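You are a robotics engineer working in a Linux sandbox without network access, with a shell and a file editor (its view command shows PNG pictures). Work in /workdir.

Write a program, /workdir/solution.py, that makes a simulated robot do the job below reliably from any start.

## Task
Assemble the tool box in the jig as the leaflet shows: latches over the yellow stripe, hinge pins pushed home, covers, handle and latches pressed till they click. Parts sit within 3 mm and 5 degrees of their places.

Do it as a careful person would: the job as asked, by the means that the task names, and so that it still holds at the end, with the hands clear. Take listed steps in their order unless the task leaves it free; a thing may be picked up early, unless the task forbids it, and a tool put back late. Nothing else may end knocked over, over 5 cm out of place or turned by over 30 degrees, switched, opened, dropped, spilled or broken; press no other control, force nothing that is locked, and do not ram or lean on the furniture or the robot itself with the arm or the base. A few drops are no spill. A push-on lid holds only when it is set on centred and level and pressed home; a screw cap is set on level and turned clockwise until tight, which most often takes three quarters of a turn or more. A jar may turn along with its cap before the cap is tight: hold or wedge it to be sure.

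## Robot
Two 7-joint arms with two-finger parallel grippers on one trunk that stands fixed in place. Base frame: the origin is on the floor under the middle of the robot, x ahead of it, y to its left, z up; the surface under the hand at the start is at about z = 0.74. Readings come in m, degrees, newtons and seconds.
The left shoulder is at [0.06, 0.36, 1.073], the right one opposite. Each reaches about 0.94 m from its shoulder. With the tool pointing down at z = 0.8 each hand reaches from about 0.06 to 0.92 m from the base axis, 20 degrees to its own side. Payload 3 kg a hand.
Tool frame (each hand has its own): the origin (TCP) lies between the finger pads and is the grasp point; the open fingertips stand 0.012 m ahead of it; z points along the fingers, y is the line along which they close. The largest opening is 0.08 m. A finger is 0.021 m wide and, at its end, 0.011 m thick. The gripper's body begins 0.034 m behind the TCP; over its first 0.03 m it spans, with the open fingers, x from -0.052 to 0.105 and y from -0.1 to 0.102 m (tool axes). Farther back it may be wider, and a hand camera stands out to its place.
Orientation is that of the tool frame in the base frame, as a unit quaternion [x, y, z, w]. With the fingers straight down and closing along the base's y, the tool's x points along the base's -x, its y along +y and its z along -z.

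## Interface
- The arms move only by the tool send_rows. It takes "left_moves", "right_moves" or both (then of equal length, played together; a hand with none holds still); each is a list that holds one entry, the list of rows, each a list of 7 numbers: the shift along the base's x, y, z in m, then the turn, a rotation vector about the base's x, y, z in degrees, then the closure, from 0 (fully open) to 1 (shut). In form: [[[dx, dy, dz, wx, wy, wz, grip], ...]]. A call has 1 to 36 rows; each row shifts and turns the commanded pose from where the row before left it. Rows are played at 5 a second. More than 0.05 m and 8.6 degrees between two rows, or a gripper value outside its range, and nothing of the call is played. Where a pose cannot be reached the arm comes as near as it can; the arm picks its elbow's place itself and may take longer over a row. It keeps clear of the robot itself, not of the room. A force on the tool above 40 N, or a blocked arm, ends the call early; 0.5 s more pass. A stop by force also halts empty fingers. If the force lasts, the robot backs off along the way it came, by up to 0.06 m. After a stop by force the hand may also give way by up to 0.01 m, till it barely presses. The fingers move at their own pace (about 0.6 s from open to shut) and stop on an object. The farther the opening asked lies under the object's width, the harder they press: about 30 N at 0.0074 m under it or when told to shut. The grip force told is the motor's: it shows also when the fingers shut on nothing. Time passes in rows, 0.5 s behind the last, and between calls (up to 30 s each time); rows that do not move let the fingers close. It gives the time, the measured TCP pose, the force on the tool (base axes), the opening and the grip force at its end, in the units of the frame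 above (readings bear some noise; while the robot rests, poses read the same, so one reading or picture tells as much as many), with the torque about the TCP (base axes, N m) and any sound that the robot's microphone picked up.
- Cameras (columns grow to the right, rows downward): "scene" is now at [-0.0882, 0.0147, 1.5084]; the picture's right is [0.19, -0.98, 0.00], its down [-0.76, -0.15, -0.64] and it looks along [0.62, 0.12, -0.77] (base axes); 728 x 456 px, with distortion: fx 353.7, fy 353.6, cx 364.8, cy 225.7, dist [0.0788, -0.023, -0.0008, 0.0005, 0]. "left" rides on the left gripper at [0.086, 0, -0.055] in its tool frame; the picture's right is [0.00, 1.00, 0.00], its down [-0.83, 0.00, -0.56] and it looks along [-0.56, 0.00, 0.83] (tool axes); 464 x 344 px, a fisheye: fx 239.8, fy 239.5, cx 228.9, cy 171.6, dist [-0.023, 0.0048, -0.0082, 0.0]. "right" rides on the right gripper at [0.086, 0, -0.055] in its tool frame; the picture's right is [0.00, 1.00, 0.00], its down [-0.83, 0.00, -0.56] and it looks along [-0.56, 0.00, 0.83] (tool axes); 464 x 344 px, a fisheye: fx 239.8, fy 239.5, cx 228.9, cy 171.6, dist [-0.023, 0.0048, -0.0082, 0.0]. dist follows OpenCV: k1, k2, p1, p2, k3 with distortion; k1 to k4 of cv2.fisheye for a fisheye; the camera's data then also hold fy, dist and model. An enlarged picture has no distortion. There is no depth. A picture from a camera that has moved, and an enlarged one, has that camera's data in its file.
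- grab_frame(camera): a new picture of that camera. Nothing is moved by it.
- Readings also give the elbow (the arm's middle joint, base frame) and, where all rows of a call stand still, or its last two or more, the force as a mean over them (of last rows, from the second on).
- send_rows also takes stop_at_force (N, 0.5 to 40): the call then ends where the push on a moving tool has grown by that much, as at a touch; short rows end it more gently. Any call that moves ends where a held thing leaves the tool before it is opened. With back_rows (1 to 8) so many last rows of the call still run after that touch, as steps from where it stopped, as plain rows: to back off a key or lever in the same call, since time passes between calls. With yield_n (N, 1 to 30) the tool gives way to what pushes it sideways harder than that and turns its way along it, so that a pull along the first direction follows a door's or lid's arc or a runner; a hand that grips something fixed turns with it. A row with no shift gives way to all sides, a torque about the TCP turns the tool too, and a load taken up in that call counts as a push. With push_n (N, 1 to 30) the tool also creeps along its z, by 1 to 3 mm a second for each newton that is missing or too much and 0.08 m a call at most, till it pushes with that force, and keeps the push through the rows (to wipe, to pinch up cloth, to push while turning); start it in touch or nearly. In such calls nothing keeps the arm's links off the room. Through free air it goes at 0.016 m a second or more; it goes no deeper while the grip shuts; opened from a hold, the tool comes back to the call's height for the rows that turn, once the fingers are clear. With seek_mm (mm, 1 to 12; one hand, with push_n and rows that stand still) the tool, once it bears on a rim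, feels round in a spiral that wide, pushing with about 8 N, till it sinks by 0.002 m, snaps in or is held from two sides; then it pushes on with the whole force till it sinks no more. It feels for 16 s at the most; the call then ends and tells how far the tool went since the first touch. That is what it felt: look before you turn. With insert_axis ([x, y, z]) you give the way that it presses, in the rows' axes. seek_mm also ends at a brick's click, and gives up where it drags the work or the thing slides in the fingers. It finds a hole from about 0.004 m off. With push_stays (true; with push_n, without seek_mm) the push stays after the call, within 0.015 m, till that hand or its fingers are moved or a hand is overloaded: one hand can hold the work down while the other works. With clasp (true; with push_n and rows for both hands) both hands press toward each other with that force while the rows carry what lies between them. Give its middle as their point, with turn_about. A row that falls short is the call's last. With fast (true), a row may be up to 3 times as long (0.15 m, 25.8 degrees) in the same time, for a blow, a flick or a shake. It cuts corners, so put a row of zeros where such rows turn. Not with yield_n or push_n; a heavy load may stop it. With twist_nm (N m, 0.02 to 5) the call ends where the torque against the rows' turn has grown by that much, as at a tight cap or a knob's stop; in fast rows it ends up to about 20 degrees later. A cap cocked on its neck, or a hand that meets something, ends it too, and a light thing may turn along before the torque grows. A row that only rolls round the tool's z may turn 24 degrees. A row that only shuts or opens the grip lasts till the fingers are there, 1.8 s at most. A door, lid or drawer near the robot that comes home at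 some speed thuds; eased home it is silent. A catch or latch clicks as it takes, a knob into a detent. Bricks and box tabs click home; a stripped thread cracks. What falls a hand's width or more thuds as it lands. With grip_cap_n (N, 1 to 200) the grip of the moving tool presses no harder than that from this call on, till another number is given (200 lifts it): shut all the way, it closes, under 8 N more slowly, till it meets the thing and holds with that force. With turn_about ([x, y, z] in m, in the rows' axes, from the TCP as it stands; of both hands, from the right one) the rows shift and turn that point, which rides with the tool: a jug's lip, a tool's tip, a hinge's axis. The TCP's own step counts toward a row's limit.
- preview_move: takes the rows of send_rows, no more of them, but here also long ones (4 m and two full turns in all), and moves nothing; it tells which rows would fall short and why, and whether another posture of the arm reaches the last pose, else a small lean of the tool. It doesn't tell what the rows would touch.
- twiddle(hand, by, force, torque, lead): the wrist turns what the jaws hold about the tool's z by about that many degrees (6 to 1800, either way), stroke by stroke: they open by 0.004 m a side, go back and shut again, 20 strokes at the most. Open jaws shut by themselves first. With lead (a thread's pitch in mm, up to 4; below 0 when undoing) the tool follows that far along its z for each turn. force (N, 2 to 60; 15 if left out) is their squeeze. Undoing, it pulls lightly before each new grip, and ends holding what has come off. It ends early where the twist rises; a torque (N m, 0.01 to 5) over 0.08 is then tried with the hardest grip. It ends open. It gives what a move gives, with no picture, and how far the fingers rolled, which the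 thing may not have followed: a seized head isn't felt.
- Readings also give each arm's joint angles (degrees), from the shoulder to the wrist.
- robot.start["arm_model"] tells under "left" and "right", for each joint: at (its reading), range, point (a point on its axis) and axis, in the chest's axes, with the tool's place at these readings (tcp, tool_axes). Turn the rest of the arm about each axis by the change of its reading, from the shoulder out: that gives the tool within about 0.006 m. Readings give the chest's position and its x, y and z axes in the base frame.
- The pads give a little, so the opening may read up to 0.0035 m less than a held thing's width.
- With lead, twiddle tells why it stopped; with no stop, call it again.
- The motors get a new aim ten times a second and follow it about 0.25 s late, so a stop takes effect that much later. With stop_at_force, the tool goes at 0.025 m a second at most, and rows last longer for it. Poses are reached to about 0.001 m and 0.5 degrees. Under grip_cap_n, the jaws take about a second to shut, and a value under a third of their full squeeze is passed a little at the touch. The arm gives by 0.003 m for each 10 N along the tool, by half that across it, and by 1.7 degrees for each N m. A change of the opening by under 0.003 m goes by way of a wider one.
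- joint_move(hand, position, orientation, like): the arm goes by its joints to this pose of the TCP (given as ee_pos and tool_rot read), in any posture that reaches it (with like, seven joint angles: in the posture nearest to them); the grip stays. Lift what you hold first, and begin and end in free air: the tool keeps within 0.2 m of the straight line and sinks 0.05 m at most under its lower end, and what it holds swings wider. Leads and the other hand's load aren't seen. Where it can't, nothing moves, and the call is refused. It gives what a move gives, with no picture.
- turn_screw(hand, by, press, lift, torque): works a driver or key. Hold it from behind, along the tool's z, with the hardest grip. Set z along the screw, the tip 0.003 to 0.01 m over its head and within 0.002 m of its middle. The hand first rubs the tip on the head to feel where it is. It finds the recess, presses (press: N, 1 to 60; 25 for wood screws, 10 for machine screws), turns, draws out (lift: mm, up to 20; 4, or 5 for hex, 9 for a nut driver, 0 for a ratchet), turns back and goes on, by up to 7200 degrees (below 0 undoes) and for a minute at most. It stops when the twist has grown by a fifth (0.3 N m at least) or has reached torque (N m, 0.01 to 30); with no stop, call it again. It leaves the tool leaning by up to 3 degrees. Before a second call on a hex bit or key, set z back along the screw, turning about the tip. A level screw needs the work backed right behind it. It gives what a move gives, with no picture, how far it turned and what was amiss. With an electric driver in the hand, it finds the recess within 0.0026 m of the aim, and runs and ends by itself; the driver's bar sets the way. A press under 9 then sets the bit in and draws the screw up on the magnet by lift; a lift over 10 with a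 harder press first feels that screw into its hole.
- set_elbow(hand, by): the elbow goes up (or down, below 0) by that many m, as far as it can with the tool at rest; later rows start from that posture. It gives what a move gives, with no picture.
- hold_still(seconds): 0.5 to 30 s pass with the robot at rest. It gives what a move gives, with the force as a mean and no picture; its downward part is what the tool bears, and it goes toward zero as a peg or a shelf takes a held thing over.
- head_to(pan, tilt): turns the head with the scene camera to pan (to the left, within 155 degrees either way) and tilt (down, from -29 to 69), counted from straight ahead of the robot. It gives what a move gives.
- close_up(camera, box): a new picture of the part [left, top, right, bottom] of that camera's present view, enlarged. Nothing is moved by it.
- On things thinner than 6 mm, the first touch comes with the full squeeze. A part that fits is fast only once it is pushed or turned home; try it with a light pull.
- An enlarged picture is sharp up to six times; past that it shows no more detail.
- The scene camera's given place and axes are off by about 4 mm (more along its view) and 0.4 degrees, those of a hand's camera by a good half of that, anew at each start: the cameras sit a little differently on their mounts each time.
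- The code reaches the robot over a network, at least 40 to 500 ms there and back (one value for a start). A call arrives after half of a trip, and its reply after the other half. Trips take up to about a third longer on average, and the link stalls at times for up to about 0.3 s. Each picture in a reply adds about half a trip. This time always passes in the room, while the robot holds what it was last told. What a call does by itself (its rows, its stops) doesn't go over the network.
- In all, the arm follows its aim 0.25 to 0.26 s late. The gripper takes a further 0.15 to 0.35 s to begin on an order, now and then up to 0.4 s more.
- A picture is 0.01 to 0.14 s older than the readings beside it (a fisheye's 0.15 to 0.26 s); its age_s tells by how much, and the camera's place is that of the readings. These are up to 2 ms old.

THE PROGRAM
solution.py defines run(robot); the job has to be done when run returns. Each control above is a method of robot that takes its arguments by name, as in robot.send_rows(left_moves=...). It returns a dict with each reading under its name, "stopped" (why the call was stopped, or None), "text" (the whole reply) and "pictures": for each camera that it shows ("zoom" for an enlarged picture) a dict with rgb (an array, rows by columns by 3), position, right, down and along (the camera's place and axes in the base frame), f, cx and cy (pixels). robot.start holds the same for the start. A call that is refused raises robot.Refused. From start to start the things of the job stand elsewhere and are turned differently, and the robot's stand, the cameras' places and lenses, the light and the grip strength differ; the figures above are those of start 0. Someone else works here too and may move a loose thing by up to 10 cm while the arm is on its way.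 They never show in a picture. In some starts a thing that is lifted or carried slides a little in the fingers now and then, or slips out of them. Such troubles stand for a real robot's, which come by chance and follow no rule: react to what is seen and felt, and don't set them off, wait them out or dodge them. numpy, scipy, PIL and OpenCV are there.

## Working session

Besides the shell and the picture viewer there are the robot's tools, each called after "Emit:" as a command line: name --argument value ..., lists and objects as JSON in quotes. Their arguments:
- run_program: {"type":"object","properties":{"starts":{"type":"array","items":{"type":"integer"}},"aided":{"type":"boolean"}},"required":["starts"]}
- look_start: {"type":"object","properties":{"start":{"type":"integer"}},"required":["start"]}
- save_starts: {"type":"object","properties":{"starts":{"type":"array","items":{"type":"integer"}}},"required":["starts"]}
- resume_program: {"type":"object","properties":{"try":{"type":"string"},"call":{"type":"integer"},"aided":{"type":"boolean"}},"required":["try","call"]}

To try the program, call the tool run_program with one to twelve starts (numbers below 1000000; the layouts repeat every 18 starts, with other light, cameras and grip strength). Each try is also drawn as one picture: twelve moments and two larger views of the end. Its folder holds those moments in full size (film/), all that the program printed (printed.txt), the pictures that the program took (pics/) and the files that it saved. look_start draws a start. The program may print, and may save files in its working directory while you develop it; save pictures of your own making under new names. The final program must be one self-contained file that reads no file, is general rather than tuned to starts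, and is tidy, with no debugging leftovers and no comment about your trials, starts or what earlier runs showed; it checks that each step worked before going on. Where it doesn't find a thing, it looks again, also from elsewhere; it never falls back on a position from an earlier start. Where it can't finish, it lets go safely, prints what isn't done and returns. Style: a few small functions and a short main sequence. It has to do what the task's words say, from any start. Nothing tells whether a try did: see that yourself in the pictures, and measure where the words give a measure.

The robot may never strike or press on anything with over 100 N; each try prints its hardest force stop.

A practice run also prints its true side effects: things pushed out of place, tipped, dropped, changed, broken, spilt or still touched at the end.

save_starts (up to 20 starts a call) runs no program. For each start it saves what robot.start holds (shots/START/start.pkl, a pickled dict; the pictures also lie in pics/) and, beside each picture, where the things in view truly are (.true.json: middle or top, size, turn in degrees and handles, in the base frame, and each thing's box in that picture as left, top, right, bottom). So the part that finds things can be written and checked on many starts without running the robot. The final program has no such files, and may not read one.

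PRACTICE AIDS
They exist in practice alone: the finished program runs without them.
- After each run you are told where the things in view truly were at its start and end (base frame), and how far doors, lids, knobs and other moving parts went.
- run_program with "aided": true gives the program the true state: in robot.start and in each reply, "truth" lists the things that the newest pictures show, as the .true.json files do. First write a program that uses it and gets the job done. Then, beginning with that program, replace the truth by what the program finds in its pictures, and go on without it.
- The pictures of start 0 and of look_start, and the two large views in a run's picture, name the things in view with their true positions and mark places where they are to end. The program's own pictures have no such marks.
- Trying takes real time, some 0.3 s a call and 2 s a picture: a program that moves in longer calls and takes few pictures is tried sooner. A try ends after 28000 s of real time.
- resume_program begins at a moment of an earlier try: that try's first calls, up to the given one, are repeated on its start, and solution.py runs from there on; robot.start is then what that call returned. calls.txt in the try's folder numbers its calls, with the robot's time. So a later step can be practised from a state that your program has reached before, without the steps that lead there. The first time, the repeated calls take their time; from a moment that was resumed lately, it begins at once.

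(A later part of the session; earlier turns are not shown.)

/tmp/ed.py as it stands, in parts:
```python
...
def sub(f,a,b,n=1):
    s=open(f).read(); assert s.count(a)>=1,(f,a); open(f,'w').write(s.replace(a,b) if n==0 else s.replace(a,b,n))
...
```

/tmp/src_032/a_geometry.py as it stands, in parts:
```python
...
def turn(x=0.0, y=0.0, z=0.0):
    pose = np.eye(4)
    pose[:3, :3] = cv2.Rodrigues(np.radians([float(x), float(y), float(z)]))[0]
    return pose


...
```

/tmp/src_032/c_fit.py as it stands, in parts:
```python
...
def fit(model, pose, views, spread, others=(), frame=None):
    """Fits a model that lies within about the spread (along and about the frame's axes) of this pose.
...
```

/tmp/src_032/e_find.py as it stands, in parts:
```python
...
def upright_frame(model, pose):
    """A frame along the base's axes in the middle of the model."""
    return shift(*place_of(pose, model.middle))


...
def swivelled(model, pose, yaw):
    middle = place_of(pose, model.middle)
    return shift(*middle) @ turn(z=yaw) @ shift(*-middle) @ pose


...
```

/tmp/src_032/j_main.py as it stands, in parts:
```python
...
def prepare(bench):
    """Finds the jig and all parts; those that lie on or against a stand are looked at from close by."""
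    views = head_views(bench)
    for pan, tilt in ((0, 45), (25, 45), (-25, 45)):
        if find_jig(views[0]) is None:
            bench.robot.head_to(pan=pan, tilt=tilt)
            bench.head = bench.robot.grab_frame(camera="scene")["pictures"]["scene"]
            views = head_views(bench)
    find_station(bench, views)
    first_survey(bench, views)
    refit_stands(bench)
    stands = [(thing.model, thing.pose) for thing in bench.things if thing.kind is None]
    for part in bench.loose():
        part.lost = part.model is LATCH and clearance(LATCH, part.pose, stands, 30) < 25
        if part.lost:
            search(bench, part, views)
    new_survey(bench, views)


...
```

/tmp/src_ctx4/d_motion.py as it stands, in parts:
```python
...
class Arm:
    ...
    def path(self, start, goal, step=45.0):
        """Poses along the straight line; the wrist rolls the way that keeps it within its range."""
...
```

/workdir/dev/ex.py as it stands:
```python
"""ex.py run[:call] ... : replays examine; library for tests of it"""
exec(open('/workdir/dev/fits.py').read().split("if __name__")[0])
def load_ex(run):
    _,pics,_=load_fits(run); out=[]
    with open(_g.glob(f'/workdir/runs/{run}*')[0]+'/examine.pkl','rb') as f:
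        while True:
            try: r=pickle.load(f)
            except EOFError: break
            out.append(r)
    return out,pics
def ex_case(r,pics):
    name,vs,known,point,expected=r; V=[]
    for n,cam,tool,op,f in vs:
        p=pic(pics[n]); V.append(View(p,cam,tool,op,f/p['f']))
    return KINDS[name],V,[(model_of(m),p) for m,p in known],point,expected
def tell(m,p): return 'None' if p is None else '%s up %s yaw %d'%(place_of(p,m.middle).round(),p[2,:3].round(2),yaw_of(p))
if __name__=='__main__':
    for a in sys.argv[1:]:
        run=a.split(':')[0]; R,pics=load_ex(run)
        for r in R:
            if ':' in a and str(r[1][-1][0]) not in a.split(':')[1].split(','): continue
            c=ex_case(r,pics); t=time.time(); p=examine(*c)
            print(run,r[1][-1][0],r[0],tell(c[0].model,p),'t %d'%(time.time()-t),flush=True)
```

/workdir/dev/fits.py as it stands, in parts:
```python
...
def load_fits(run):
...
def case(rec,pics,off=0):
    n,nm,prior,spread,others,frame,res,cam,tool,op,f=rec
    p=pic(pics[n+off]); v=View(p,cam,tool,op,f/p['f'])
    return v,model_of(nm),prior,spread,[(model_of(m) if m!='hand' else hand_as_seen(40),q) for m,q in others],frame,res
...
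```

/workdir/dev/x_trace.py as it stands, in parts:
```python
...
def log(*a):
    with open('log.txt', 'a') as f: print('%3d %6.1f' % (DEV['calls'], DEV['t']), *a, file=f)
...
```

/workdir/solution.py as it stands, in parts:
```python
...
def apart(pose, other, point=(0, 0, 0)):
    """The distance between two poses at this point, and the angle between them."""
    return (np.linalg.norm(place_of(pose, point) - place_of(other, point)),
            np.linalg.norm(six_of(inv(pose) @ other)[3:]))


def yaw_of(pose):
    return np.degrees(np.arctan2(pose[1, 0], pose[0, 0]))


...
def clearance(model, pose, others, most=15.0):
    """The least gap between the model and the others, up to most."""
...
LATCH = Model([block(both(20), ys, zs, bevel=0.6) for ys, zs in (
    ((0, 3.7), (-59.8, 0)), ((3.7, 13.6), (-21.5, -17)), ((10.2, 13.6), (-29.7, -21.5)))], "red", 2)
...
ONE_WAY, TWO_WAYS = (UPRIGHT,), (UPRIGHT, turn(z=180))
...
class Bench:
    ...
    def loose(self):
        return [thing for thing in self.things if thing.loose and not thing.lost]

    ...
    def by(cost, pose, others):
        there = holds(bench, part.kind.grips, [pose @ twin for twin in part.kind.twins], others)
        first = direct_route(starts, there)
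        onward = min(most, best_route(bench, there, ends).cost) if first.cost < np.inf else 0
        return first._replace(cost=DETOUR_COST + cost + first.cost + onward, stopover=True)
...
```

```bash
cd /workdir && cat dev/lib.py dev/v.py; sed -n 1,60p /tmp/t4.py; ls runs/032_start50 | head -30; ls runs/032_start50/pics | head -5
```

```text
import os; os.environ['OPENBLAS_NUM_THREADS']='1'
import glob as _g, pickle, json, time, sys
for _f in sorted(_g.glob('/workdir/src/*.py')): exec(compile(open(_f).read(),_f,'exec'))
np.set_printoptions(precision=2,suppress=True,linewidth=200)
class Fake:
    def __init__(s,n): s.start=pickle.load(open(f'/workdir/shots/{n}/start.pkl','rb'))
def pic(f):
    c=json.load(open(f[:-3]+'json')); c['rgb']=cv2.imread(f)[...,::-1].copy(); return c
def zooms(d): return [pic(f) for f in sorted(_g.glob(f'/workdir/runs/{d}/pics/*zoom.png'))]
def truth(n):
    out={}
    for c in ('scene','left','right'):
        for t in json.load(open(f'/workdir/shots/{n%18}/pics/000_{c}.true.json'))['things']: out[t['name'],tuple(t['centre'])]=t
    return list(out.values())
def draw(v,items,others=(),im=None):
    im=np.clip(v.rgb,0,255).astype('u1').copy() if im is None else im
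    for m,T in items:
        e=Edges(v,m,T,[o for o in others if o[1] is not T]+list(hand_in(v)),2)
        if not len(e.kind): continue
        for p,k,o in zip(e.pixels,e.kind,e.matched()):
            cv2.circle(im,tuple(np.rint(p*16).astype(int)),12,((0,255,255) if k==2 else (0,0,255)) if o else (255,0,255),-1,cv2.LINE_AA,4)
    return im
def save(ims,cols,f='/workdir/pics/m.png',rot=False):
    ims=[i[::-1,::-1] if rot else i for i in ims]
    while len(ims)%cols: ims.append(ims[0]*0)
    cv2.imwrite(f,np.vstack([np.hstack(ims[i:i+cols]) for i in range(0,len(ims),cols)])[...,::-1])
if 'hand_in' not in globals():
    def hand_in(v): return []
import sys
A=sys.argv; sys.argv=A[:1]
exec(open('/workdir/dev/fits.py').read().split("if __name__")[0])
ims=[]
for a in A[2:]:
    run,n=a.split(':')[:2]; recs,pics,_=load_fits(run); im=cv2.imread(pics[int(n)])[...,::-1].copy()
    if len(a.split(':'))>2:
        for r in {r[1]:r for r in recs if r[0]==int(n)}.values():
            v,m,prior,sp,oth,fr,res=case(r,pics); im=draw(v,[(m,res)],oth,im)
    ims.append(im)
save(ims,int(A[1]),rot=True)
exec(open('/workdir/dev/ex.py').read().split("\nif __name__")[0])
import re
for run in sys.argv[1:]:
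    sel=run.split(':')[1].split(',') if ':' in run else None; run=run.split(':')[0]
    R,pics=load_ex(run); L={int(l.split()[0]):l for l in open(_g.glob(f'/workdir/runs/{run}*')[0]+'/log.txt') if 'examined' in l}
    for r in R:
        n=r[1][-1][0]
        if sel and str(n) not in sel: continue
        c=ex_case(r,pics); t=time.time(); p=examine(*c); m=c[0].model; t=time.time()-t
        q=fit(m,p,c[1],np.zeros(6),c[2]) if p is not None else (0,0,0)
        old=re.sub(r' +',' ',L[n].split('] ',2)[2]).replace('array','').strip()
        print(run[-2:],n,r[0],tell(m,p),'q %.2f %.2f'%q[1:3],'n %.2f'%(q[-1]/(0.3*len(m.marks)*len(c[1]))),'t %d'%t,'| old',old[:75],flush=True)
all.txt
calls.txt
examine.pkl
film
film.png
fits.pkl
log.txt
pics
printed.txt
settle.txt
solution.py
states.pkl
000_left.json
000_left.png
000_right.json
000_right.png
000_scene.json
```

```bash
cd /workdir && for r in runs/0[2-3][0-9]_start*; do [ -f $r/log.txt ] && awk -v r=$r '/ fit (LID|BODY) /{l[$4]=$0} / pick (LID|BODY)@/{k=($4 ~ /^LID/)?"LID":"BODY"; n=split(l[k],a," q "); print r, k, $1, substr(a[2],1,9)}' $r/log.txt; done | awk '{printf "%s %s %s %s %s | ", substr($1,6),$2,$3,$4,$5; if (NR%4==0) print ""}'
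```

```text
(no output)
```

```bash
cd /workdir && cat dev/fits.py dev/ex.py; grep -n "fit LID" runs/032_start50/log.txt | head -3
```

```text
"""fits.py run pic[:model] ... : draws logged fits (prior pose in a second tile with -p)"""
exec(open('/workdir/dev/lib.py').read())
def model_of(nm): return CUPS[nm] if nm in CUPS else globals()[nm]
def load_fits(run):
    import glob
    d=glob.glob(f'/workdir/runs/{run}*')[0]; out=[]
    with open(d+'/fits.pkl','rb') as f:
        while True:
            try: out.append(pickle.load(f))
            except EOFError: break
    calls=[l for l in open(d+'/calls.txt') if l.strip() and l.split()[0].rstrip(':.').isdigit()]
    zs=sorted(glob.glob(d+'/pics/*zoom.png'),key=lambda f:int(os.path.basename(f).split('_')[0]))
    ns=[int(l.split()[0].rstrip(':.')) for l in calls if 'close_up' in l]
    return out,dict(zip(ns[-len(zs):],zs)),(ns[-len(zs)] if zs else 0)
def case(rec,pics,off=0):
    n,nm,prior,spread,others,frame,res,cam,tool,op,f=rec
    p=pic(pics[n+off]); v=View(p,cam,tool,op,f/p['f'])
    return v,model_of(nm),prior,spread,[(model_of(m) if m!='hand' else hand_as_seen(40),q) for m,q in others],frame,res
if __name__=='__main__':
    recs,pics,_=load_fits(sys.argv[1]); ims=[]
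    off=0
    for a in sys.argv[2:]:
        n=int(a.split(':')[0]); rs=[r for r in recs if r[0]==n and (':' not in a or r[1]==a.split(':')[1])]
        im=None
        for r in {r[1]:r for r in rs}.values():
            v,m,prior,sp,oth,fr,res=case(r,pics,off); im=draw(v,[(m,res)],oth,im)
        ims.append(im)
    save(ims,min(4,len(ims)),rot=True)
"""ex.py run[:call] ... : replays examine; library for tests of it"""
exec(open('/workdir/dev/fits.py').read().split("if __name__")[0])
def load_ex(run):
    _,pics,_=load_fits(run); out=[]
    with open(_g.glob(f'/workdir/runs/{run}*')[0]+'/examine.pkl','rb') as f:
        while True:
            try: r=pickle.load(f)
            except EOFError: break
            out.append(r)
    return out,pics
def ex_case(r,pics):
    name,vs,known,point,expected=r; V=[]
    for n,cam,tool,op,f in vs:
        p=pic(pics[n]); V.append(View(p,cam,tool,op,f/p['f']))
    return KINDS[name],V,[(model_of(m),p) for m,p in known],point,expected
def tell(m,p): return 'None' if p is None else '%s up %s yaw %d'%(place_of(p,m.middle).round(),p[2,:3].round(2),yaw_of(p))
if __name__=='__main__':
    for a in sys.argv[1:]:
        run=a.split(':')[0]; R,pics=load_ex(run)
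        for r in R:
            if ':' in a and str(r[1][-1][0]) not in a.split(':')[1].split(','): continue
            c=ex_case(r,pics); t=time.time(); p=examine(*c)
            print(run,r[1][-1][0],r[0],tell(c[0].model,p),'t %d'%(time.time()-t),flush=True)
167:480  922.1    fit LID pic 480 d [ 3.7 -1.7  0.3  0.1  0.1 -0.1] q 0.60 0.67 mid [ 814.2 -398.9  756.3] yaw 96.6
171:490  941.6    fit LID pic 490 d [ 0.5 -0.1 -1.5  0.1 -1.1 -0.2] q 0.67 0.56 mid [716.7 -50.7 866.1] yaw -89.9
174:496  953.0    fit LID pic 496 d [-0.8  0.   0.3 -0.3  1.5  0.3] q 0.76 0.57 mid [715.6 -50.8 863.6] yaw -90.8
```

```bash
cd /workdir && cat > /tmp/flip.py <<'E'
exec(open('/workdir/dev/fits.py').read().split("if __name__")[0])
for d in sys.argv[1:]:
    run=os.path.basename(d)
    try: recs,pics,_=load_fits(run)
    except Exception as e: continue
    L=open(d+'/log.txt').read().split('\n')
    picksat=[(int(l.split()[0]),l.split()[3].split('@')[0]) for l in L if len(l.split())>3 and l.split()[2]=='pick' and l.split()[3].split('@')[0] in('LID','BODY')]
    for n,nm in picksat:
        rs=[r for r in recs if r[0]==n and r[1]==nm]
        if not rs: continue
        v,m,prior,sp,oth,fr,res=case(rs[-1],pics)
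        out=[]
        for p,far in ((res,3),(swivelled(m,res,180),3),(res@turn(z=180),3)):
            f=fit(m,p,[v],(far,far,0.3,0.2,0.2,far+1),oth,upright_frame(m,p)); out.append('%.2f %.2f %4d'%f[1:])
        print(run,n,nm,' | '.join(out),flush=True)
E
ls -d runs/03[0-2]_* runs/029_* runs/028_* runs/027_* | xargs -P 4 -n 3 python /tmp/flip.py 2>&1 | sort -k3,3 -k1,1
```

```text
029_start18 116 BODY 0.80 0.58  376 | 0.61 0.38  271 | 0.60 0.45  293
029_start20 142 BODY 0.69 0.66  303 | 0.52 0.64  281 | 0.51 0.64  282
029_start20 297 BODY 0.85 0.57  392 | 0.62 0.41  284 | 0.60 0.47  305
029_start20 354 BODY 0.74 0.60  382 | 0.65 0.43  299 | 0.63 0.46  307
029_start24 104 BODY 0.73 0.65  328 | 0.52 0.61  279 | 0.61 0.45  250
029_start26 196 BODY 0.77 0.68  338 | 0.69 0.57  280 | 0.65 0.49  242
029_start28 135 BODY 0.83 0.63  372 | 0.44 0.48  232 | 0.57 0.54  255
029_start28 177 BODY 0.45 0.61  296 | 0.59 0.32  211 | 0.47 0.44  233
029_start28 234 BODY 0.75 0.62  399 | 0.57 0.73  383 | 0.61 0.60  341
029_start28 250 BODY 0.86 0.70  402 | 0.45 0.55  292 | 0.64 0.66  366
029_start32 367 BODY 0.62 0.48  243 | 0.44 0.51  231 | 0.56 0.38  195
029_start33 113 BODY 0.85 0.56  377 | 0.68 0.49  321 | 0.64 0.49  313
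029_start39 150 BODY 0.58 0.51  252 | 0.46 0.43  213 | 0.49 0.45  220
032_start19 114 BODY 0.78 0.73  351 | 0.52 0.75  305 | 0.50 0.59  276
032_start22 112 BODY 0.84 0.55  373 | 0.68 0.51  339 | 0.66 0.52  333
032_start23 94 BODY 0.78 0.74  400 | 0.55 0.60  285 | 0.46 0.45  220
032_start25 88 BODY 0.79 0.62  312 | 0.60 0.56  277 | 0.58 0.58  273
032_start29 131 BODY 0.79 0.59  363 | 0.62 0.53  312 | 0.61 0.58  328
032_start30 123 BODY 0.79 0.76  434 | 0.50 0.55  305 | 0.56 0.64  342
032_start46 135 BODY 0.66 0.67  315 | 0.59 0.36  212 | 0.32 0.59  260
032_start50 301 BODY 0.68 0.45  256 | 0.53 0.35  199 | 0.58 0.35  207
029_start18 272 LID 0.88 0.68  672 | 0.53 0.74  658 | 0.39 0.67  605
029_start20 576 LID 0.91 0.64  586 | 0.68 0.63  554 | 0.67 0.64  560
029_start24 277 LID 0.86 0.69  606 | 0.59 0.66  499 | 0.70 0.68  519
029_start26 430 LID 0.65 0.56  389 | 0.37 0.47  305 | 0.49 0.58  374
029_start28 449 LID 0.88 0.73  620 | 0.71 0.72  555 | 0.74 0.74  571
029_start32 1224 LID 0.70 0.61  455 | 0.79 0.53  465 | 0.62 0.51  424
029_start32 1266 LID 0.75 0.43  465 | 0.84 0.48  541 | 0.85 0.45  525
029_start32 1366 LID 0.85 0.68  622 | 0.45 0.46  368 | 0.72 0.69  620
029_start33 322 LID 0.95 0.53  424 | 0.54 0.57  419 | 0.66 0.52  420
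029_start39 398 LID 0.62 0.46  385 | 0.49 0.56  416 | 0.29 0.45  339
032_start19 263 LID 0.94 0.59  537 | 0.82 0.63  481 | 0.76 0.57  438
032_start22 283 LID 0.81 0.76  605 | 0.52 0.81  591 | 0.57 0.78  585
032_start23 289 LID 0.84 0.80  699 | 0.41 0.48  434 | 0.31 0.74  573
032_start25 298 LID 0.85 0.65  568 | 0.68 0.64  509 | 0.72 0.61  499
032_start29 303 LID 0.84 0.80  664 | 0.62 0.72  529 | 0.72 0.59  479
032_start30 282 LID 0.92 0.86  768 | 0.60 0.81  642 | 0.64 0.85  671
032_start46 367 LID 0.81 0.59  531 | 0.46 0.58  467 | 0.67 0.57  471
032_start50 480 LID 0.78 0.59  407 | 0.83 0.62  437 | 0.86 0.64  450
032_start50 601 LID 0.92 0.81  699 | 0.37 0.53  373 | 0.71 0.72  567
```

```bash
cd /workdir && cat dev/ed.py; python - <<'E'
exec(open('/workdir/dev/ed.py').read())
sub(J,'''    """Finds the jig and all parts; those that lie on or against a stand are looked at from close by."""''',
'''    """Finds the jig and all parts; those that have a front and a back are looked at from close by."""''')
sub(J,'''    stands = [(thing.model, thing.pose) for thing in bench.things if thing.kind is None]
    for part in bench.loose():
        part.lost = part.model is LATCH and clearance(LATCH, part.pose, stands, 30) < 25
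''','''    for part in bench.loose():
        part.lost = part.kind.twins is ONE_WAY
''')
E
cat > dev/x_prep.py <<'E'


_search2 = search
def search(bench, part, views):
    before = part.pose; _search2(bench, part, views)
    log('   SEARCHED', part.kind.name, 'lost' * part.lost, 'changed by %.1f mm %.1f deg' % apart(before, part.pose, part.model.middle), 'mid', part.middle, 'up', part.pose[2, :3].round(2).tolist(), 'yaw %.0f' % yaw_of(part.pose))
def persist(bench, step): pass
E
sed -n 5,28p src/j_main.py; python dev/build.py dev/x_trace.py dev/x_prep.py; python -c "import ast;ast.parse(open('/workdir/solution.py').read())"
```

```text
import re
def sub(f,a,b,n=1):
    s=open(f).read(); assert s.count(a)>=1,(f,a); open(f,'w').write(s.replace(a,b) if n==0 else s.replace(a,b,n))
def func(f,name,new):
    """replace top-level def/class name with new text"""
    s=open(f).read(); m=re.search(r'^(@[^\n]*\n)?(def|class) %s\b.*?(?=^\S|\Z)'%name,s,re.S|re.M)
    m=re.search(r'^(?:@[^\n]*\n)?(?:def|class) %s\b[^\n]*\n(?:(?:[ \t][^\n]*)?\n)*'%name,s,re.M); assert m,(f,name)
    tail='\n\n' if m.end()<len(s) else ''
    open(f,'w').write(s[:m.start()]+(new.strip('\n')+'\n'+tail if new else '')+s[m.end():])
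A,B,C,D,E_,F,G,H,I,J=['/workdir/src/'+x for x in 'a_geometry.py b_models.py c_fit.py d_motion.py e_find.py f_kinds.py g_bench.py h_plan.py i_work.py j_main.py'.split()]
TRIES = 14


def prepare(bench):
    """Finds the jig and all parts; those that have a front and a back are looked at from close by."""
    views = head_views(bench)
    for pan, tilt in ((0, 45), (25, 45), (-25, 45)):
        if find_jig(views[0]) is None:
            bench.robot.head_to(pan=pan, tilt=tilt)
            bench.head = bench.robot.grab_frame(camera="scene")["pictures"]["scene"]
            views = head_views(bench)
    find_station(bench, views)
    first_survey(bench, views)
    refit_stands(bench)
    for part in bench.loose():
        part.lost = part.kind.twins is ONE_WAY
        if part.lost:
            search(bench, part, views)
    new_survey(bench, views)


def empty_hands(bench):
    """Draws the empty hands away, and lays down what the others hold."""
    for arm in sorted(bench.arms, key=lambda arm: arm.load is not None):
```

Emit:
run_program --starts '[0,1,2,3,4,5,6,7,8,9,50,32]'

```text
start 0: the program ran to its end; ended at 349 s after 171 calls; force stops 0; side effects: none; picture: runs/033_start0/film.png
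truly, at the start (base frame, m): tool box body middle [0.753, 0.48, 0.784], turned -99.0 degrees; small box lid middle [0.655, -0.254, 0.756], turned -103.0 degrees; divider middle [0.438, 0.287, 0.772], turned -90.0 degrees; divider middle [0.438, 0.243, 0.772], turned -90.0 degrees; parts cup middle [0.39, 0.564, 0.769], turned -149.0 degrees; parts cup middle [0.397, 0.419, 0.769], turned 24.0 degrees; parts cup middle [0.529, 0.526, 0.769], turned -91.0 degrees; parts cup middle [0.584, 0.392, 0.769], turned -51.0 degrees; hinge pin middle [0.425, 0.182, 0.765], turned -90.0 degrees; bit holder middle [0.454, -0.324, 0.747], turned -85.0 degrees; hinge pin middle [0.425, 0.138, 0.765], turned -90.0 degrees; bit holder middle [0.467, -0.165, 0.747], turned -86.0 degrees; compartment cover middle [0.431, -0.232, 0.75], turned -92.0 degrees; clip latch middle [0.369, -0.023, 0.75], turned -176.0 degrees; compartment cover middle [0.46, -0.396, 0.75], turned 94.0 degrees; clip latch middle [0.405, -0.021, 0.777], turned -90.0 degrees
truly, at the end (base frame, m): tool box body middle [0.753, 0.48, 0.784], turned -99.0 degrees; small box lid middle [0.655, -0.254, 0.756], turned -103.0 degrees; divider middle [0.438, 0.287, 0.772], turned -90.0 degrees; divider middle [0.438, 0.243, 0.772], turned -90.0 degrees; parts cup middle [0.39, 0.564, 0.769], turned -149.0 degrees; parts cup middle [0.397, 0.419, 0.769], turned 24.0 degrees; parts cup middle [0.529, 0.526, 0.769], turned -91.0 degrees; parts cup middle [0.584, 0.392, 0.769], turned -51.0 degrees; hinge pin middle [0.425, 0.182, 0.765], turned -90.0 degrees; bit holder middle [0.454, -0.324, 0.747], turned -85.0 degrees; hinge pin middle [0.425, 0.138, 0.765], turned -90.0 degrees; bit holder middle [0.467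, -0.165, 0.747], turned -86.0 degrees; compartment cover middle [0.431, -0.232, 0.75], turned -92.0 degrees; clip latch middle [0.369, -0.023, 0.75], turned -176.0 degrees; compartment cover middle [0.46, -0.396, 0.75], turned 94.0 degrees; clip latch middle [0.405, -0.021, 0.777], turned -90.0 degrees

start 1: the program ran to its end; ended at 284 s after 169 calls; force stops 0; side effects: none; picture: runs/033_start1/film.png
truly, at the start (base frame, m): tool box body middle [0.891, 0.481, 0.784], turned 36.0 degrees; small box lid middle [0.841, -0.314, 0.756], turned -116.0 degrees; divider middle [0.588, 0.287, 0.772], turned -90.0 degrees; divider middle [0.588, 0.243, 0.772], turned -90.0 degrees; parts cup middle [0.595, 0.492, 0.769], turned -5.0 degrees; parts cup middle [0.536, 0.384, 0.769], turned 159.0 degrees; parts cup middle [0.549, 0.597, 0.769], turned 14.0 degrees; parts cup middle [0.658, 0.396, 0.769], turned -90.0 degrees; hinge pin middle [0.575, 0.182, 0.765], turned -90.0 degrees; bit holder middle [0.623, -0.108, 0.747], turned -86.0 degrees; hinge pin middle [0.575, 0.138, 0.765], turned -90.0 degrees; bit holder middle [0.597, -0.162, 0.747], turned -88.0 degrees; compartment cover middle [0.571, -0.225, 0.75], turned -86.0 degrees; clip latch middle [0.642, 0.336, 0.747], turned 88.0 degrees; compartment cover middle [0.608, -0.352, 0.75], turned -102.0 degrees; clip latch middle [0.519, -0.061, 0.75], turned 160.0 degrees
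truly, at the end (base frame, m): tool box body middle [0.891, 0.481, 0.784], turned 36.0 degrees; small box lid middle [0.841, -0.314, 0.756], turned -116.0 degrees; divider middle [0.588, 0.287, 0.772], turned -90.0 degrees; divider middle [0.588, 0.243, 0.772], turned -90.0 degrees; parts cup middle [0.595, 0.492, 0.769], turned -5.0 degrees; parts cup middle [0.536, 0.384, 0.769], turned 159.0 degrees; parts cup middle [0.549, 0.597, 0.769], turned 14.0 degrees; parts cup middle [0.658, 0.396, 0.769], turned -90.0 degrees; hinge pin middle [0.575, 0.182, 0.765], turned -90.0 degrees; bit holder middle [0.623, -0.108, 0.747], turned -86.0 degrees; hinge pin middle [0.575, 0.138, 0.765], turned -90.0 degrees; bit holder middle [0.597, -0.162, 0.747], turned -88.0 degrees; compartment cover middle [0.571, -0.225, 0.75], turned -86.0 degrees; clip latch middle [0.642, 0.336, 0.747], turned 88.0 degrees; compartment cover middle [0.608, -0.352, 0.75], turned -102.0 degrees; clip latch middle [0.519, -0.061, 0.75], turned 160.0 degrees

start 2: the program ran to its end; ended at 326 s after 176 calls; force stops 0; side effects: none; picture: runs/033_start2/film.png
truly, at the start (base frame, m): tool box body middle [0.692, 0.39, 0.784], turned -122.0 degrees; small box lid middle [0.694, -0.417, 0.756], turned -135.0 degrees; divider middle [0.438, 0.187, 0.772], turned -90.0 degrees; divider middle [0.438, 0.143, 0.772], turned -90.0 degrees; parts cup middle [0.373, 0.448, 0.769], turned 88.0 degrees; parts cup middle [0.407, 0.302, 0.769], turned -90.0 degrees; parts cup middle [0.477, 0.407, 0.769], turned -77.0 degrees; parts cup middle [0.497, 0.273, 0.769], turned -81.0 degrees; hinge pin middle [0.425, 0.082, 0.765], turned -90.0 degrees; bit holder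 middle [0.6, -0.226, 0.747], turned -98.0 degrees; hinge pin middle [0.425, 0.038, 0.765], turned -90.0 degrees; bit holder middle [0.435, -0.257, 0.747], turned -105.0 degrees; compartment cover middle [0.455, -0.368, 0.75], turned -99.0 degrees; clip latch middle [0.499, 0.104, 0.747], turned 166.0 degrees; compartment cover middle [0.433, -0.516, 0.75], turned 122.0 degrees; clip latch middle [0.373, -0.134, 0.75], turned -175.0 degrees
truly, at the end (base frame, m): tool box body middle [0.692, 0.39, 0.784], turned -122.0 degrees; small box lid middle [0.694, -0.417, 0.756], turned -135.0 degrees; divider middle [0.438, 0.187, 0.772], turned -90.0 degrees; divider middle [0.438, 0.143, 0.772], turned -90.0 degrees; parts cup middle [0.373, 0.448, 0.769], turned 88.0 degrees; parts cup middle [0.407, 0.302, 0.769], turned -90.0 degrees; parts cup middle [0.477, 0.407, 0.769], turned -77.0 degrees; parts cup middle [0.497, 0.273, 0.769], turned -81.0 degrees; hinge pin middle [0.425, 0.082, 0.765], turned -90.0 degrees; bit holder middle [0.6, -0.226, 0.747], turned -98.0 degrees; hinge pin middle [0.425, 0.038, 0.765], turned -90.0 degrees; bit holder middle [0.435, -0.257, 0.747], turned -105.0 degrees; compartment cover middle [0.455, -0.368, 0.75], turned -99.0 degrees; clip latch middle [0.499, 0.104, 0.747], turned 166.0 degrees; compartment cover middle [0.433, -0.516, 0.75], turned 122.0 degrees; clip latch middle [0.373, -0.134, 0.75], turned -175.0 degrees

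start 3: the program ran to its end; ended at 372 s after 168 calls; force stops 0; side effects: none; picture: runs/033_start3/film.png
truly, at the start (base frame, m): tool box body middle [0.747, 0.329, 0.784], turned -88.0 degrees; small box lid middle [0.927, -0.348, 0.756], turned 137.0 degrees; divider middle [0.538, 0.187, 0.772], turned -90.0 degrees; divider middle [0.538, 0.143, 0.772], turned -90.0 degrees; parts cup middle [0.493, 0.503, 0.769], turned -119.0 degrees; parts cup middle [0.498, 0.264, 0.769], turned 16.0 degrees; parts cup middle [0.594, 0.446, 0.769], turned 2.0 degrees; parts cup middle [0.612, 0.3, 0.769], turned -99.0 degrees; hinge pin middle [0.525, 0.082, 0.765], turned -90.0 degrees; bit holder middle [0.598, 0.057, 0.747], turned -2.0 degrees; hinge pin middle [0.525, 0.038, 0.765], turned -90.0 degrees; bit holder middle [0.623, -0.217, 0.747], turned 28.0 degrees; compartment cover middle [0.582, -0.345, 0.75], turned -89.0 degrees; clip latch middle [0.578, -0.05, 0.747], turned -123.0 degrees; compartment cover middle [0.542, -0.526, 0.75], turned -11.0 degrees; clip latch middle [0.573, -0.133, 0.747], turned 90.0 degrees
truly, at the end (base frame, m): tool box body middle [0.747, 0.329, 0.784], turned -88.0 degrees; small box lid middle [0.927, -0.348, 0.756], turned 137.0 degrees; divider middle [0.538, 0.187, 0.772], turned -90.0 degrees; divider middle [0.538, 0.143, 0.772], turned -90.0 degrees; parts cup middle [0.493, 0.503, 0.769], turned -119.0 degrees; parts cup middle [0.498, 0.264, 0.769], turned 16.0 degrees; parts cup middle [0.594, 0.446, 0.769], turned 2.0 degrees; parts cup middle [0.612, 0.3, 0.769], turned -99.0 degrees; hinge pin middle [0.525, 0.082, 0.765], turned -90.0 degrees; bit holder middle [0.598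, 0.057, 0.747], turned -2.0 degrees; hinge pin middle [0.525, 0.038, 0.765], turned -90.0 degrees; bit holder middle [0.623, -0.217, 0.747], turned 28.0 degrees; compartment cover middle [0.582, -0.345, 0.75], turned -89.0 degrees; clip latch middle [0.578, -0.05, 0.747], turned -123.0 degrees; compartment cover middle [0.542, -0.526, 0.75], turned -11.0 degrees; clip latch middle [0.573, -0.133, 0.747], turned 90.0 degrees

start 4: the program ran to its end; ended at 286 s after 169 calls; force stops 0; side effects: none; picture: runs/033_start4/film.png
truly, at the start (base frame, m): tool box body middle [0.656, 0.296, 0.784], turned 87.0 degrees; small box lid middle [0.66, -0.399, 0.756], turned -102.0 degrees; divider middle [0.438, 0.137, 0.772], turned -90.0 degrees; divider middle [0.438, 0.093, 0.772], turned -90.0 degrees; parts cup middle [0.391, 0.477, 0.769], turned -88.0 degrees; parts cup middle [0.388, 0.213, 0.769], turned -92.0 degrees; parts cup middle [0.521, 0.364, 0.769], turned -82.0 degrees; parts cup middle [0.51, 0.222, 0.769], turned -74.0 degrees; hinge pin middle [0.425, 0.032, 0.765], turned -90.0 degrees; bit holder middle [0.357, -0.261, 0.747], turned -160.0 degrees; hinge pin middle [0.425, -0.012, 0.765], turned -90.0 degrees; bit holder middle [0.368, -0.022, 0.747], turned 158.0 degrees; compartment cover middle [0.454, -0.358, 0.75], turned -93.0 degrees; clip latch middle [0.437, -0.106, 0.75], turned -9.0 degrees; compartment cover middle [0.503, -0.517, 0.75], turned 174.0 degrees; clip latch middle [0.331, -0.153, 0.747], turned -150.0 degrees
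truly, at the end (base frame, m): tool box body middle [0.656, 0.296, 0.784], turned 87.0 degrees; small box lid middle [0.66, -0.399, 0.756], turned -102.0 degrees; divider middle [0.438, 0.137, 0.772], turned -90.0 degrees; divider middle [0.438, 0.093, 0.772], turned -90.0 degrees; parts cup middle [0.391, 0.477, 0.769], turned -88.0 degrees; parts cup middle [0.388, 0.213, 0.769], turned -92.0 degrees; parts cup middle [0.521, 0.364, 0.769], turned -82.0 degrees; parts cup middle [0.51, 0.222, 0.769], turned -74.0 degrees; hinge pin middle [0.425, 0.032, 0.765], turned -90.0 degrees; bit holder middle [0.357, -0.261, 0.747], turned -160.0 degrees; hinge pin middle [0.425, -0.012, 0.765], turned -90.0 degrees; bit holder middle [0.368, -0.022, 0.747], turned 158.0 degrees; compartment cover middle [0.454, -0.358, 0.75], turned -93.0 degrees; clip latch middle [0.437, -0.106, 0.75], turned -9.0 degrees; compartment cover middle [0.503, -0.517, 0.75], turned 174.0 degrees; clip latch middle [0.331, -0.153, 0.747], turned -150.0 degrees

start 5: the program ran to its end; ended at 327 s after 175 calls; force stops 0; side effects: none; picture: runs/033_start5/film.png
truly, at the start (base frame, m): tool box body middle [0.76, 0.347, 0.784], turned 169.0 degrees; small box lid middle [0.705, -0.356, 0.756], turned 92.0 degrees; divider middle [0.488, 0.187, 0.772], turned -90.0 degrees; divider middle [0.488, 0.143, 0.772], turned -90.0 degrees; parts cup middle [0.538, 0.534, 0.769], turned -101.0 degrees; parts cup middle [0.445, 0.302, 0.769], turned -104.0 degrees; parts cup middle [0.54, 0.423, 0.769], turned -92.0 degrees; parts cup middle [0.567, 0.291, 0.769], turned -89.0 degrees; hinge pin middle [0.475, 0.082, 0.765], turned -90.0 degrees; bit holder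 middle [0.522, -0.201, 0.747], turned -86.0 degrees; hinge pin middle [0.475, 0.038, 0.765], turned -90.0 degrees; bit holder middle [0.491, -0.254, 0.747], turned -90.0 degrees; compartment cover middle [0.485, -0.342, 0.75], turned -81.0 degrees; clip latch middle [0.53, 0.029, 0.747], turned 3.0 degrees; compartment cover middle [0.53, -0.5, 0.75], turned -35.0 degrees; clip latch middle [0.41, -0.22, 0.747], turned -5.0 degrees
truly, at the end (base frame, m): tool box body middle [0.76, 0.347, 0.784], turned 169.0 degrees; small box lid middle [0.705, -0.356, 0.756], turned 92.0 degrees; divider middle [0.488, 0.187, 0.772], turned -90.0 degrees; divider middle [0.488, 0.143, 0.772], turned -90.0 degrees; parts cup middle [0.538, 0.534, 0.769], turned -101.0 degrees; parts cup middle [0.445, 0.302, 0.769], turned -104.0 degrees; parts cup middle [0.54, 0.423, 0.769], turned -92.0 degrees; parts cup middle [0.567, 0.291, 0.769], turned -89.0 degrees; hinge pin middle [0.475, 0.082, 0.765], turned -90.0 degrees; bit holder middle [0.522, -0.201, 0.747], turned -86.0 degrees; hinge pin middle [0.475, 0.038, 0.765], turned -90.0 degrees; bit holder middle [0.491, -0.254, 0.747], turned -90.0 degrees; compartment cover middle [0.485, -0.342, 0.75], turned -81.0 degrees; clip latch middle [0.53, 0.029, 0.747], turned 3.0 degrees; compartment cover middle [0.53, -0.5, 0.75], turned -35.0 degrees; clip latch middle [0.41, -0.22, 0.747], turned -5.0 degrees

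start 6: the program ran to its end; ended at 317 s after 169 calls; force stops 0; side effects: none; picture: runs/033_start6/film.png
truly, at the start (base frame, m): tool box body middle [0.709, 0.268, 0.784], turned -105.0 degrees; small box lid middle [0.761, -0.487, 0.756], turned -111.0 degrees; divider middle [0.488, 0.137, 0.772], turned -90.0 degrees; divider middle [0.488, 0.093, 0.772], turned -90.0 degrees; parts cup middle [0.487, 0.455, 0.769], turned -174.0 degrees; parts cup middle [0.45, 0.22, 0.769], turned -14.0 degrees; parts cup middle [0.454, 0.352, 0.769], turned -79.0 degrees; parts cup middle [0.548, 0.238, 0.769], turned -89.0 degrees; hinge pin middle [0.475, 0.032, 0.765], turned -90.0 degrees; bit holder middle [0.553, -0.252, 0.747], turned -112.0 degrees; hinge pin middle [0.475, -0.012, 0.765], turned -90.0 degrees; bit holder middle [0.488, -0.326, 0.747], turned -89.0 degrees; compartment cover middle [0.519, -0.386, 0.75], turned -91.0 degrees; clip latch middle [0.526, -0.162, 0.747], turned -174.0 degrees; compartment cover middle [0.545, -0.521, 0.75], turned -38.0 degrees; clip latch middle [0.564, -0.021, 0.756], turned -112.0 degrees
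truly, at the end (base frame, m): tool box body middle [0.709, 0.268, 0.784], turned -105.0 degrees; small box lid middle [0.761, -0.487, 0.756], turned -111.0 degrees; divider middle [0.488, 0.137, 0.772], turned -90.0 degrees; divider middle [0.488, 0.093, 0.772], turned -90.0 degrees; parts cup middle [0.487, 0.455, 0.769], turned -174.0 degrees; parts cup middle [0.45, 0.22, 0.769], turned -14.0 degrees; parts cup middle [0.454, 0.352, 0.769], turned -79.0 degrees; parts cup middle [0.548, 0.238, 0.769], turned -89.0 degrees; hinge pin middle [0.475, 0.032, 0.765], turned -90.0 degrees; bit holder middle [0.553, -0.252, 0.747], turned -112.0 degrees; hinge pin middle [0.475, -0.012, 0.765], turned -90.0 degrees; bit holder middle [0.488, -0.326, 0.747], turned -89.0 degrees; compartment cover middle [0.519, -0.386, 0.75], turned -91.0 degrees; clip latch middle [0.526, -0.162, 0.747], turned -174.0 degrees; compartment cover middle [0.545, -0.521, 0.75], turned -38.0 degrees; clip latch middle [0.564, -0.021, 0.756], turned -112.0 degrees

start 7: the program ran to its end; ended at 354 s after 170 calls; force stops 0; side effects: none; picture: runs/033_start7/film.png
truly, at the start (base frame, m): tool box body middle [0.668, 0.456, 0.784], turned -79.0 degrees; small box lid middle [0.69, -0.343, 0.756], turned 169.0 degrees; divider middle [0.438, 0.237, 0.772], turned -90.0 degrees; divider middle [0.438, 0.193, 0.772], turned -90.0 degrees; parts cup middle [0.444, 0.452, 0.769], turned 171.0 degrees; parts cup middle [0.405, 0.323, 0.769], turned -109.0 degrees; parts cup middle [0.442, 0.589, 0.769], turned 38.0 degrees; parts cup middle [0.506, 0.31, 0.769], turned -98.0 degrees; hinge pin middle [0.425, 0.132, 0.765], turned -90.0 degrees; bit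 holder middle [0.531, -0.16, 0.747], turned -80.0 degrees; hinge pin middle [0.425, 0.088, 0.765], turned -90.0 degrees; bit holder middle [0.417, -0.192, 0.747], turned 84.0 degrees; compartment cover middle [0.439, -0.286, 0.75], turned -86.0 degrees; clip latch middle [0.683, -0.181, 0.747], turned -30.0 degrees; compartment cover middle [0.421, -0.426, 0.75], turned 142.0 degrees; clip latch middle [0.373, -0.011, 0.75], turned 165.0 degrees
truly, at the end (base frame, m): tool box body middle [0.668, 0.456, 0.784], turned -79.0 degrees; small box lid middle [0.69, -0.343, 0.756], turned 169.0 degrees; divider middle [0.438, 0.237, 0.772], turned -90.0 degrees; divider middle [0.438, 0.193, 0.772], turned -90.0 degrees; parts cup middle [0.444, 0.452, 0.769], turned 171.0 degrees; parts cup middle [0.405, 0.323, 0.769], turned -109.0 degrees; parts cup middle [0.442, 0.589, 0.769], turned 38.0 degrees; parts cup middle [0.506, 0.31, 0.769], turned -98.0 degrees; hinge pin middle [0.425, 0.132, 0.765], turned -90.0 degrees; bit holder middle [0.531, -0.16, 0.747], turned -80.0 degrees; hinge pin middle [0.425, 0.088, 0.765], turned -90.0 degrees; bit holder middle [0.417, -0.192, 0.747], turned 84.0 degrees; compartment cover middle [0.439, -0.286, 0.75], turned -86.0 degrees; clip latch middle [0.683, -0.181, 0.747], turned -30.0 degrees; compartment cover middle [0.421, -0.426, 0.75], turned 142.0 degrees; clip latch middle [0.373, -0.011, 0.75], turned 165.0 degrees

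start 8: the program ran to its end; ended at 289 s after 164 calls; force stops 0; side effects: none; picture: runs/033_start8/film.png
truly, at the start (base frame, m): tool box body middle [0.808, 0.328, 0.784], turned -76.0 degrees; small box lid middle [0.788, -0.432, 0.756], turned 79.0 degrees; divider middle [0.588, 0.187, 0.772], turned -90.0 degrees; divider middle [0.588, 0.143, 0.772], turned -90.0 degrees; parts cup middle [0.599, 0.501, 0.769], turned -98.0 degrees; parts cup middle [0.529, 0.292, 0.769], turned -29.0 degrees; parts cup middle [0.615, 0.4, 0.769], turned -78.0 degrees; parts cup middle [0.638, 0.265, 0.769], turned -108.0 degrees; hinge pin middle [0.575, 0.082, 0.765], turned -90.0 degrees; bit holder middle [0.576, -0.213, 0.747], turned 90.0 degrees; hinge pin middle [0.575, 0.038, 0.765], turned -90.0 degrees; bit holder middle [0.582, -0.284, 0.747], turned -87.0 degrees; compartment cover middle [0.582, -0.356, 0.75], turned -86.0 degrees; clip latch middle [0.742, -0.163, 0.757], turned -28.0 degrees; compartment cover middle [0.583, -0.493, 0.75], turned 108.0 degrees; clip latch middle [0.596, -0.122, 0.75], turned -23.0 degrees
truly, at the end (base frame, m): tool box body middle [0.808, 0.328, 0.784], turned -76.0 degrees; small box lid middle [0.788, -0.432, 0.756], turned 79.0 degrees; divider middle [0.588, 0.187, 0.772], turned -90.0 degrees; divider middle [0.588, 0.143, 0.772], turned -90.0 degrees; parts cup middle [0.599, 0.501, 0.769], turned -98.0 degrees; parts cup middle [0.529, 0.292, 0.769], turned -29.0 degrees; parts cup middle [0.615, 0.4, 0.769], turned -78.0 degrees; parts cup middle [0.638, 0.265, 0.769], turned -108.0 degrees; hinge pin middle [0.575, 0.082, 0.765], turned -90.0 degrees; bit holder middle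 [0.576, -0.213, 0.747], turned 90.0 degrees; hinge pin middle [0.575, 0.038, 0.765], turned -90.0 degrees; bit holder middle [0.582, -0.284, 0.747], turned -87.0 degrees; compartment cover middle [0.582, -0.356, 0.75], turned -86.0 degrees; clip latch middle [0.742, -0.163, 0.757], turned -28.0 degrees; compartment cover middle [0.583, -0.493, 0.75], turned 108.0 degrees; clip latch middle [0.596, -0.122, 0.75], turned -23.0 degrees

start 9: the program ran to its end; ended at 305 s after 171 calls; force stops 0; side effects: none; picture: runs/033_start9/film.png
truly, at the start (base frame, m): tool box body middle [0.787, 0.496, 0.784], turned 68.0 degrees; small box lid middle [0.718, -0.221, 0.756], turned -90.0 degrees; divider middle [0.538, 0.287, 0.772], turned -90.0 degrees; divider middle [0.538, 0.243, 0.772], turned -90.0 degrees; parts cup middle [0.557, 0.648, 0.769], turned -147.0 degrees; parts cup middle [0.504, 0.414, 0.769], turned -179.0 degrees; parts cup middle [0.549, 0.511, 0.769], turned -126.0 degrees; parts cup middle [0.609, 0.403, 0.769], turned -79.0 degrees; hinge pin middle [0.525, 0.182, 0.765], turned -90.0 degrees; bit holder middle [0.514, 0.102, 0.747], turned 89.0 degrees; hinge pin middle [0.525, 0.138, 0.765], turned -90.0 degrees; bit holder middle [0.544, -0.162, 0.747], turned -102.0 degrees; compartment cover middle [0.545, -0.262, 0.75], turned -79.0 degrees; clip latch middle [0.517, -0.087, 0.747], turned -6.0 degrees; compartment cover middle [0.63, -0.416, 0.75], turned 94.0 degrees; clip latch middle [0.474, 0.004, 0.75], turned -12.0 degrees
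truly, at the end (base frame, m): tool box body middle [0.787, 0.496, 0.784], turned 68.0 degrees; small box lid middle [0.718, -0.221, 0.756], turned -90.0 degrees; divider middle [0.538, 0.287, 0.772], turned -90.0 degrees; divider middle [0.538, 0.243, 0.772], turned -90.0 degrees; parts cup middle [0.557, 0.648, 0.769], turned -147.0 degrees; parts cup middle [0.504, 0.414, 0.769], turned -179.0 degrees; parts cup middle [0.549, 0.511, 0.769], turned -126.0 degrees; parts cup middle [0.609, 0.403, 0.769], turned -79.0 degrees; hinge pin middle [0.525, 0.182, 0.765], turned -90.0 degrees; bit holder middle [0.514, 0.102, 0.747], turned 89.0 degrees; hinge pin middle [0.525, 0.138, 0.765], turned -90.0 degrees; bit holder middle [0.544, -0.162, 0.747], turned -102.0 degrees; compartment cover middle [0.545, -0.262, 0.75], turned -79.0 degrees; clip latch middle [0.517, -0.087, 0.747], turned -6.0 degrees; compartment cover middle [0.63, -0.416, 0.75], turned 94.0 degrees; clip latch middle [0.474, 0.004, 0.75], turned -12.0 degrees

start 50: the program ran to its end; ended at 327 s after 165 calls; force stops 0; side effects: none; picture: runs/033_start50/film.png
truly, at the start (base frame, m): tool box body middle [0.729, 0.303, 0.784], turned -89.0 degrees; small box lid middle [0.819, -0.398, 0.756], turned -83.0 degrees; divider middle [0.538, 0.137, 0.772], turned -90.0 degrees; divider middle [0.538, 0.093, 0.772], turned -90.0 degrees; parts cup middle [0.568, 0.462, 0.769], turned 74.0 degrees; parts cup middle [0.493, 0.285, 0.769], turned -67.0 degrees; parts cup middle [0.589, 0.345, 0.769], turned -82.0 degrees; parts cup middle [0.595, 0.236, 0.769], turned -82.0 degrees; hinge pin middle [0.525, 0.032, 0.765], turned -90.0 degrees; bit holder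 middle [0.522, -0.284, 0.747], turned -47.0 degrees; hinge pin middle [0.525, -0.012, 0.765], turned -90.0 degrees; bit holder middle [0.464, -0.071, 0.747], turned -173.0 degrees; compartment cover middle [0.608, -0.39, 0.75], turned -102.0 degrees; clip latch middle [0.824, -0.082, 0.754], turned 45.0 degrees; compartment cover middle [0.519, -0.57, 0.75], turned 152.0 degrees; clip latch middle [0.808, -0.165, 0.758], turned 103.0 degrees
truly, at the end (base frame, m): tool box body middle [0.729, 0.303, 0.784], turned -89.0 degrees; small box lid middle [0.819, -0.398, 0.756], turned -83.0 degrees; divider middle [0.538, 0.137, 0.772], turned -90.0 degrees; divider middle [0.538, 0.093, 0.772], turned -90.0 degrees; parts cup middle [0.568, 0.462, 0.769], turned 74.0 degrees; parts cup middle [0.493, 0.285, 0.769], turned -67.0 degrees; parts cup middle [0.589, 0.345, 0.769], turned -82.0 degrees; parts cup middle [0.595, 0.236, 0.769], turned -82.0 degrees; hinge pin middle [0.525, 0.032, 0.765], turned -90.0 degrees; bit holder middle [0.522, -0.284, 0.747], turned -47.0 degrees; hinge pin middle [0.525, -0.012, 0.765], turned -90.0 degrees; bit holder middle [0.464, -0.071, 0.747], turned -173.0 degrees; compartment cover middle [0.608, -0.39, 0.75], turned -102.0 degrees; clip latch middle [0.824, -0.082, 0.754], turned 45.0 degrees; compartment cover middle [0.519, -0.57, 0.75], turned 152.0 degrees; clip latch middle [0.808, -0.165, 0.758], turned 103.0 degrees

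start 32: the program ran to its end; ended at 325 s after 165 calls; force stops 0; side effects: none; picture: runs/033_start32/film.png
truly, at the start (base frame, m): tool box body middle [0.729, 0.303, 0.784], turned -89.0 degrees; small box lid middle [0.819, -0.398, 0.756], turned -83.0 degrees; divider middle [0.538, 0.137, 0.772], turned -90.0 degrees; divider middle [0.538, 0.093, 0.772], turned -90.0 degrees; parts cup middle [0.567, 0.462, 0.769], turned 74.0 degrees; parts cup middle [0.492, 0.285, 0.769], turned -66.0 degrees; parts cup middle [0.589, 0.346, 0.769], turned -82.0 degrees; parts cup middle [0.595, 0.236, 0.769], turned -82.0 degrees; hinge pin middle [0.525, 0.032, 0.765], turned -90.0 degrees; bit holder middle [0.522, -0.283, 0.747], turned -47.0 degrees; hinge pin middle [0.525, -0.012, 0.765], turned -90.0 degrees; bit holder middle [0.464, -0.071, 0.747], turned -173.0 degrees; compartment cover middle [0.608, -0.39, 0.75], turned -102.0 degrees; clip latch middle [0.824, -0.082, 0.754], turned 45.0 degrees; compartment cover middle [0.519, -0.57, 0.75], turned 152.0 degrees; clip latch middle [0.808, -0.165, 0.758], turned 103.0 degrees
truly, at the end (base frame, m): tool box body middle [0.729, 0.303, 0.784], turned -89.0 degrees; small box lid middle [0.819, -0.398, 0.756], turned -83.0 degrees; divider middle [0.538, 0.137, 0.772], turned -90.0 degrees; divider middle [0.538, 0.093, 0.772], turned -90.0 degrees; parts cup middle [0.567, 0.462, 0.769], turned 74.0 degrees; parts cup middle [0.492, 0.285, 0.769], turned -66.0 degrees; parts cup middle [0.589, 0.346, 0.769], turned -82.0 degrees; parts cup middle [0.595, 0.236, 0.769], turned -82.0 degrees; hinge pin middle [0.525, 0.032, 0.765], turned -90.0 degrees; bit holder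 middle [0.522, -0.283, 0.747], turned -47.0 degrees; hinge pin middle [0.525, -0.012, 0.765], turned -90.0 degrees; bit holder middle [0.464, -0.071, 0.747], turned -173.0 degrees; compartment cover middle [0.608, -0.39, 0.75], turned -102.0 degrees; clip latch middle [0.824, -0.082, 0.754], turned 45.0 degrees; compartment cover middle [0.519, -0.57, 0.75], turned 152.0 degrees; clip latch middle [0.808, -0.165, 0.758], turned 103.0 degrees
```

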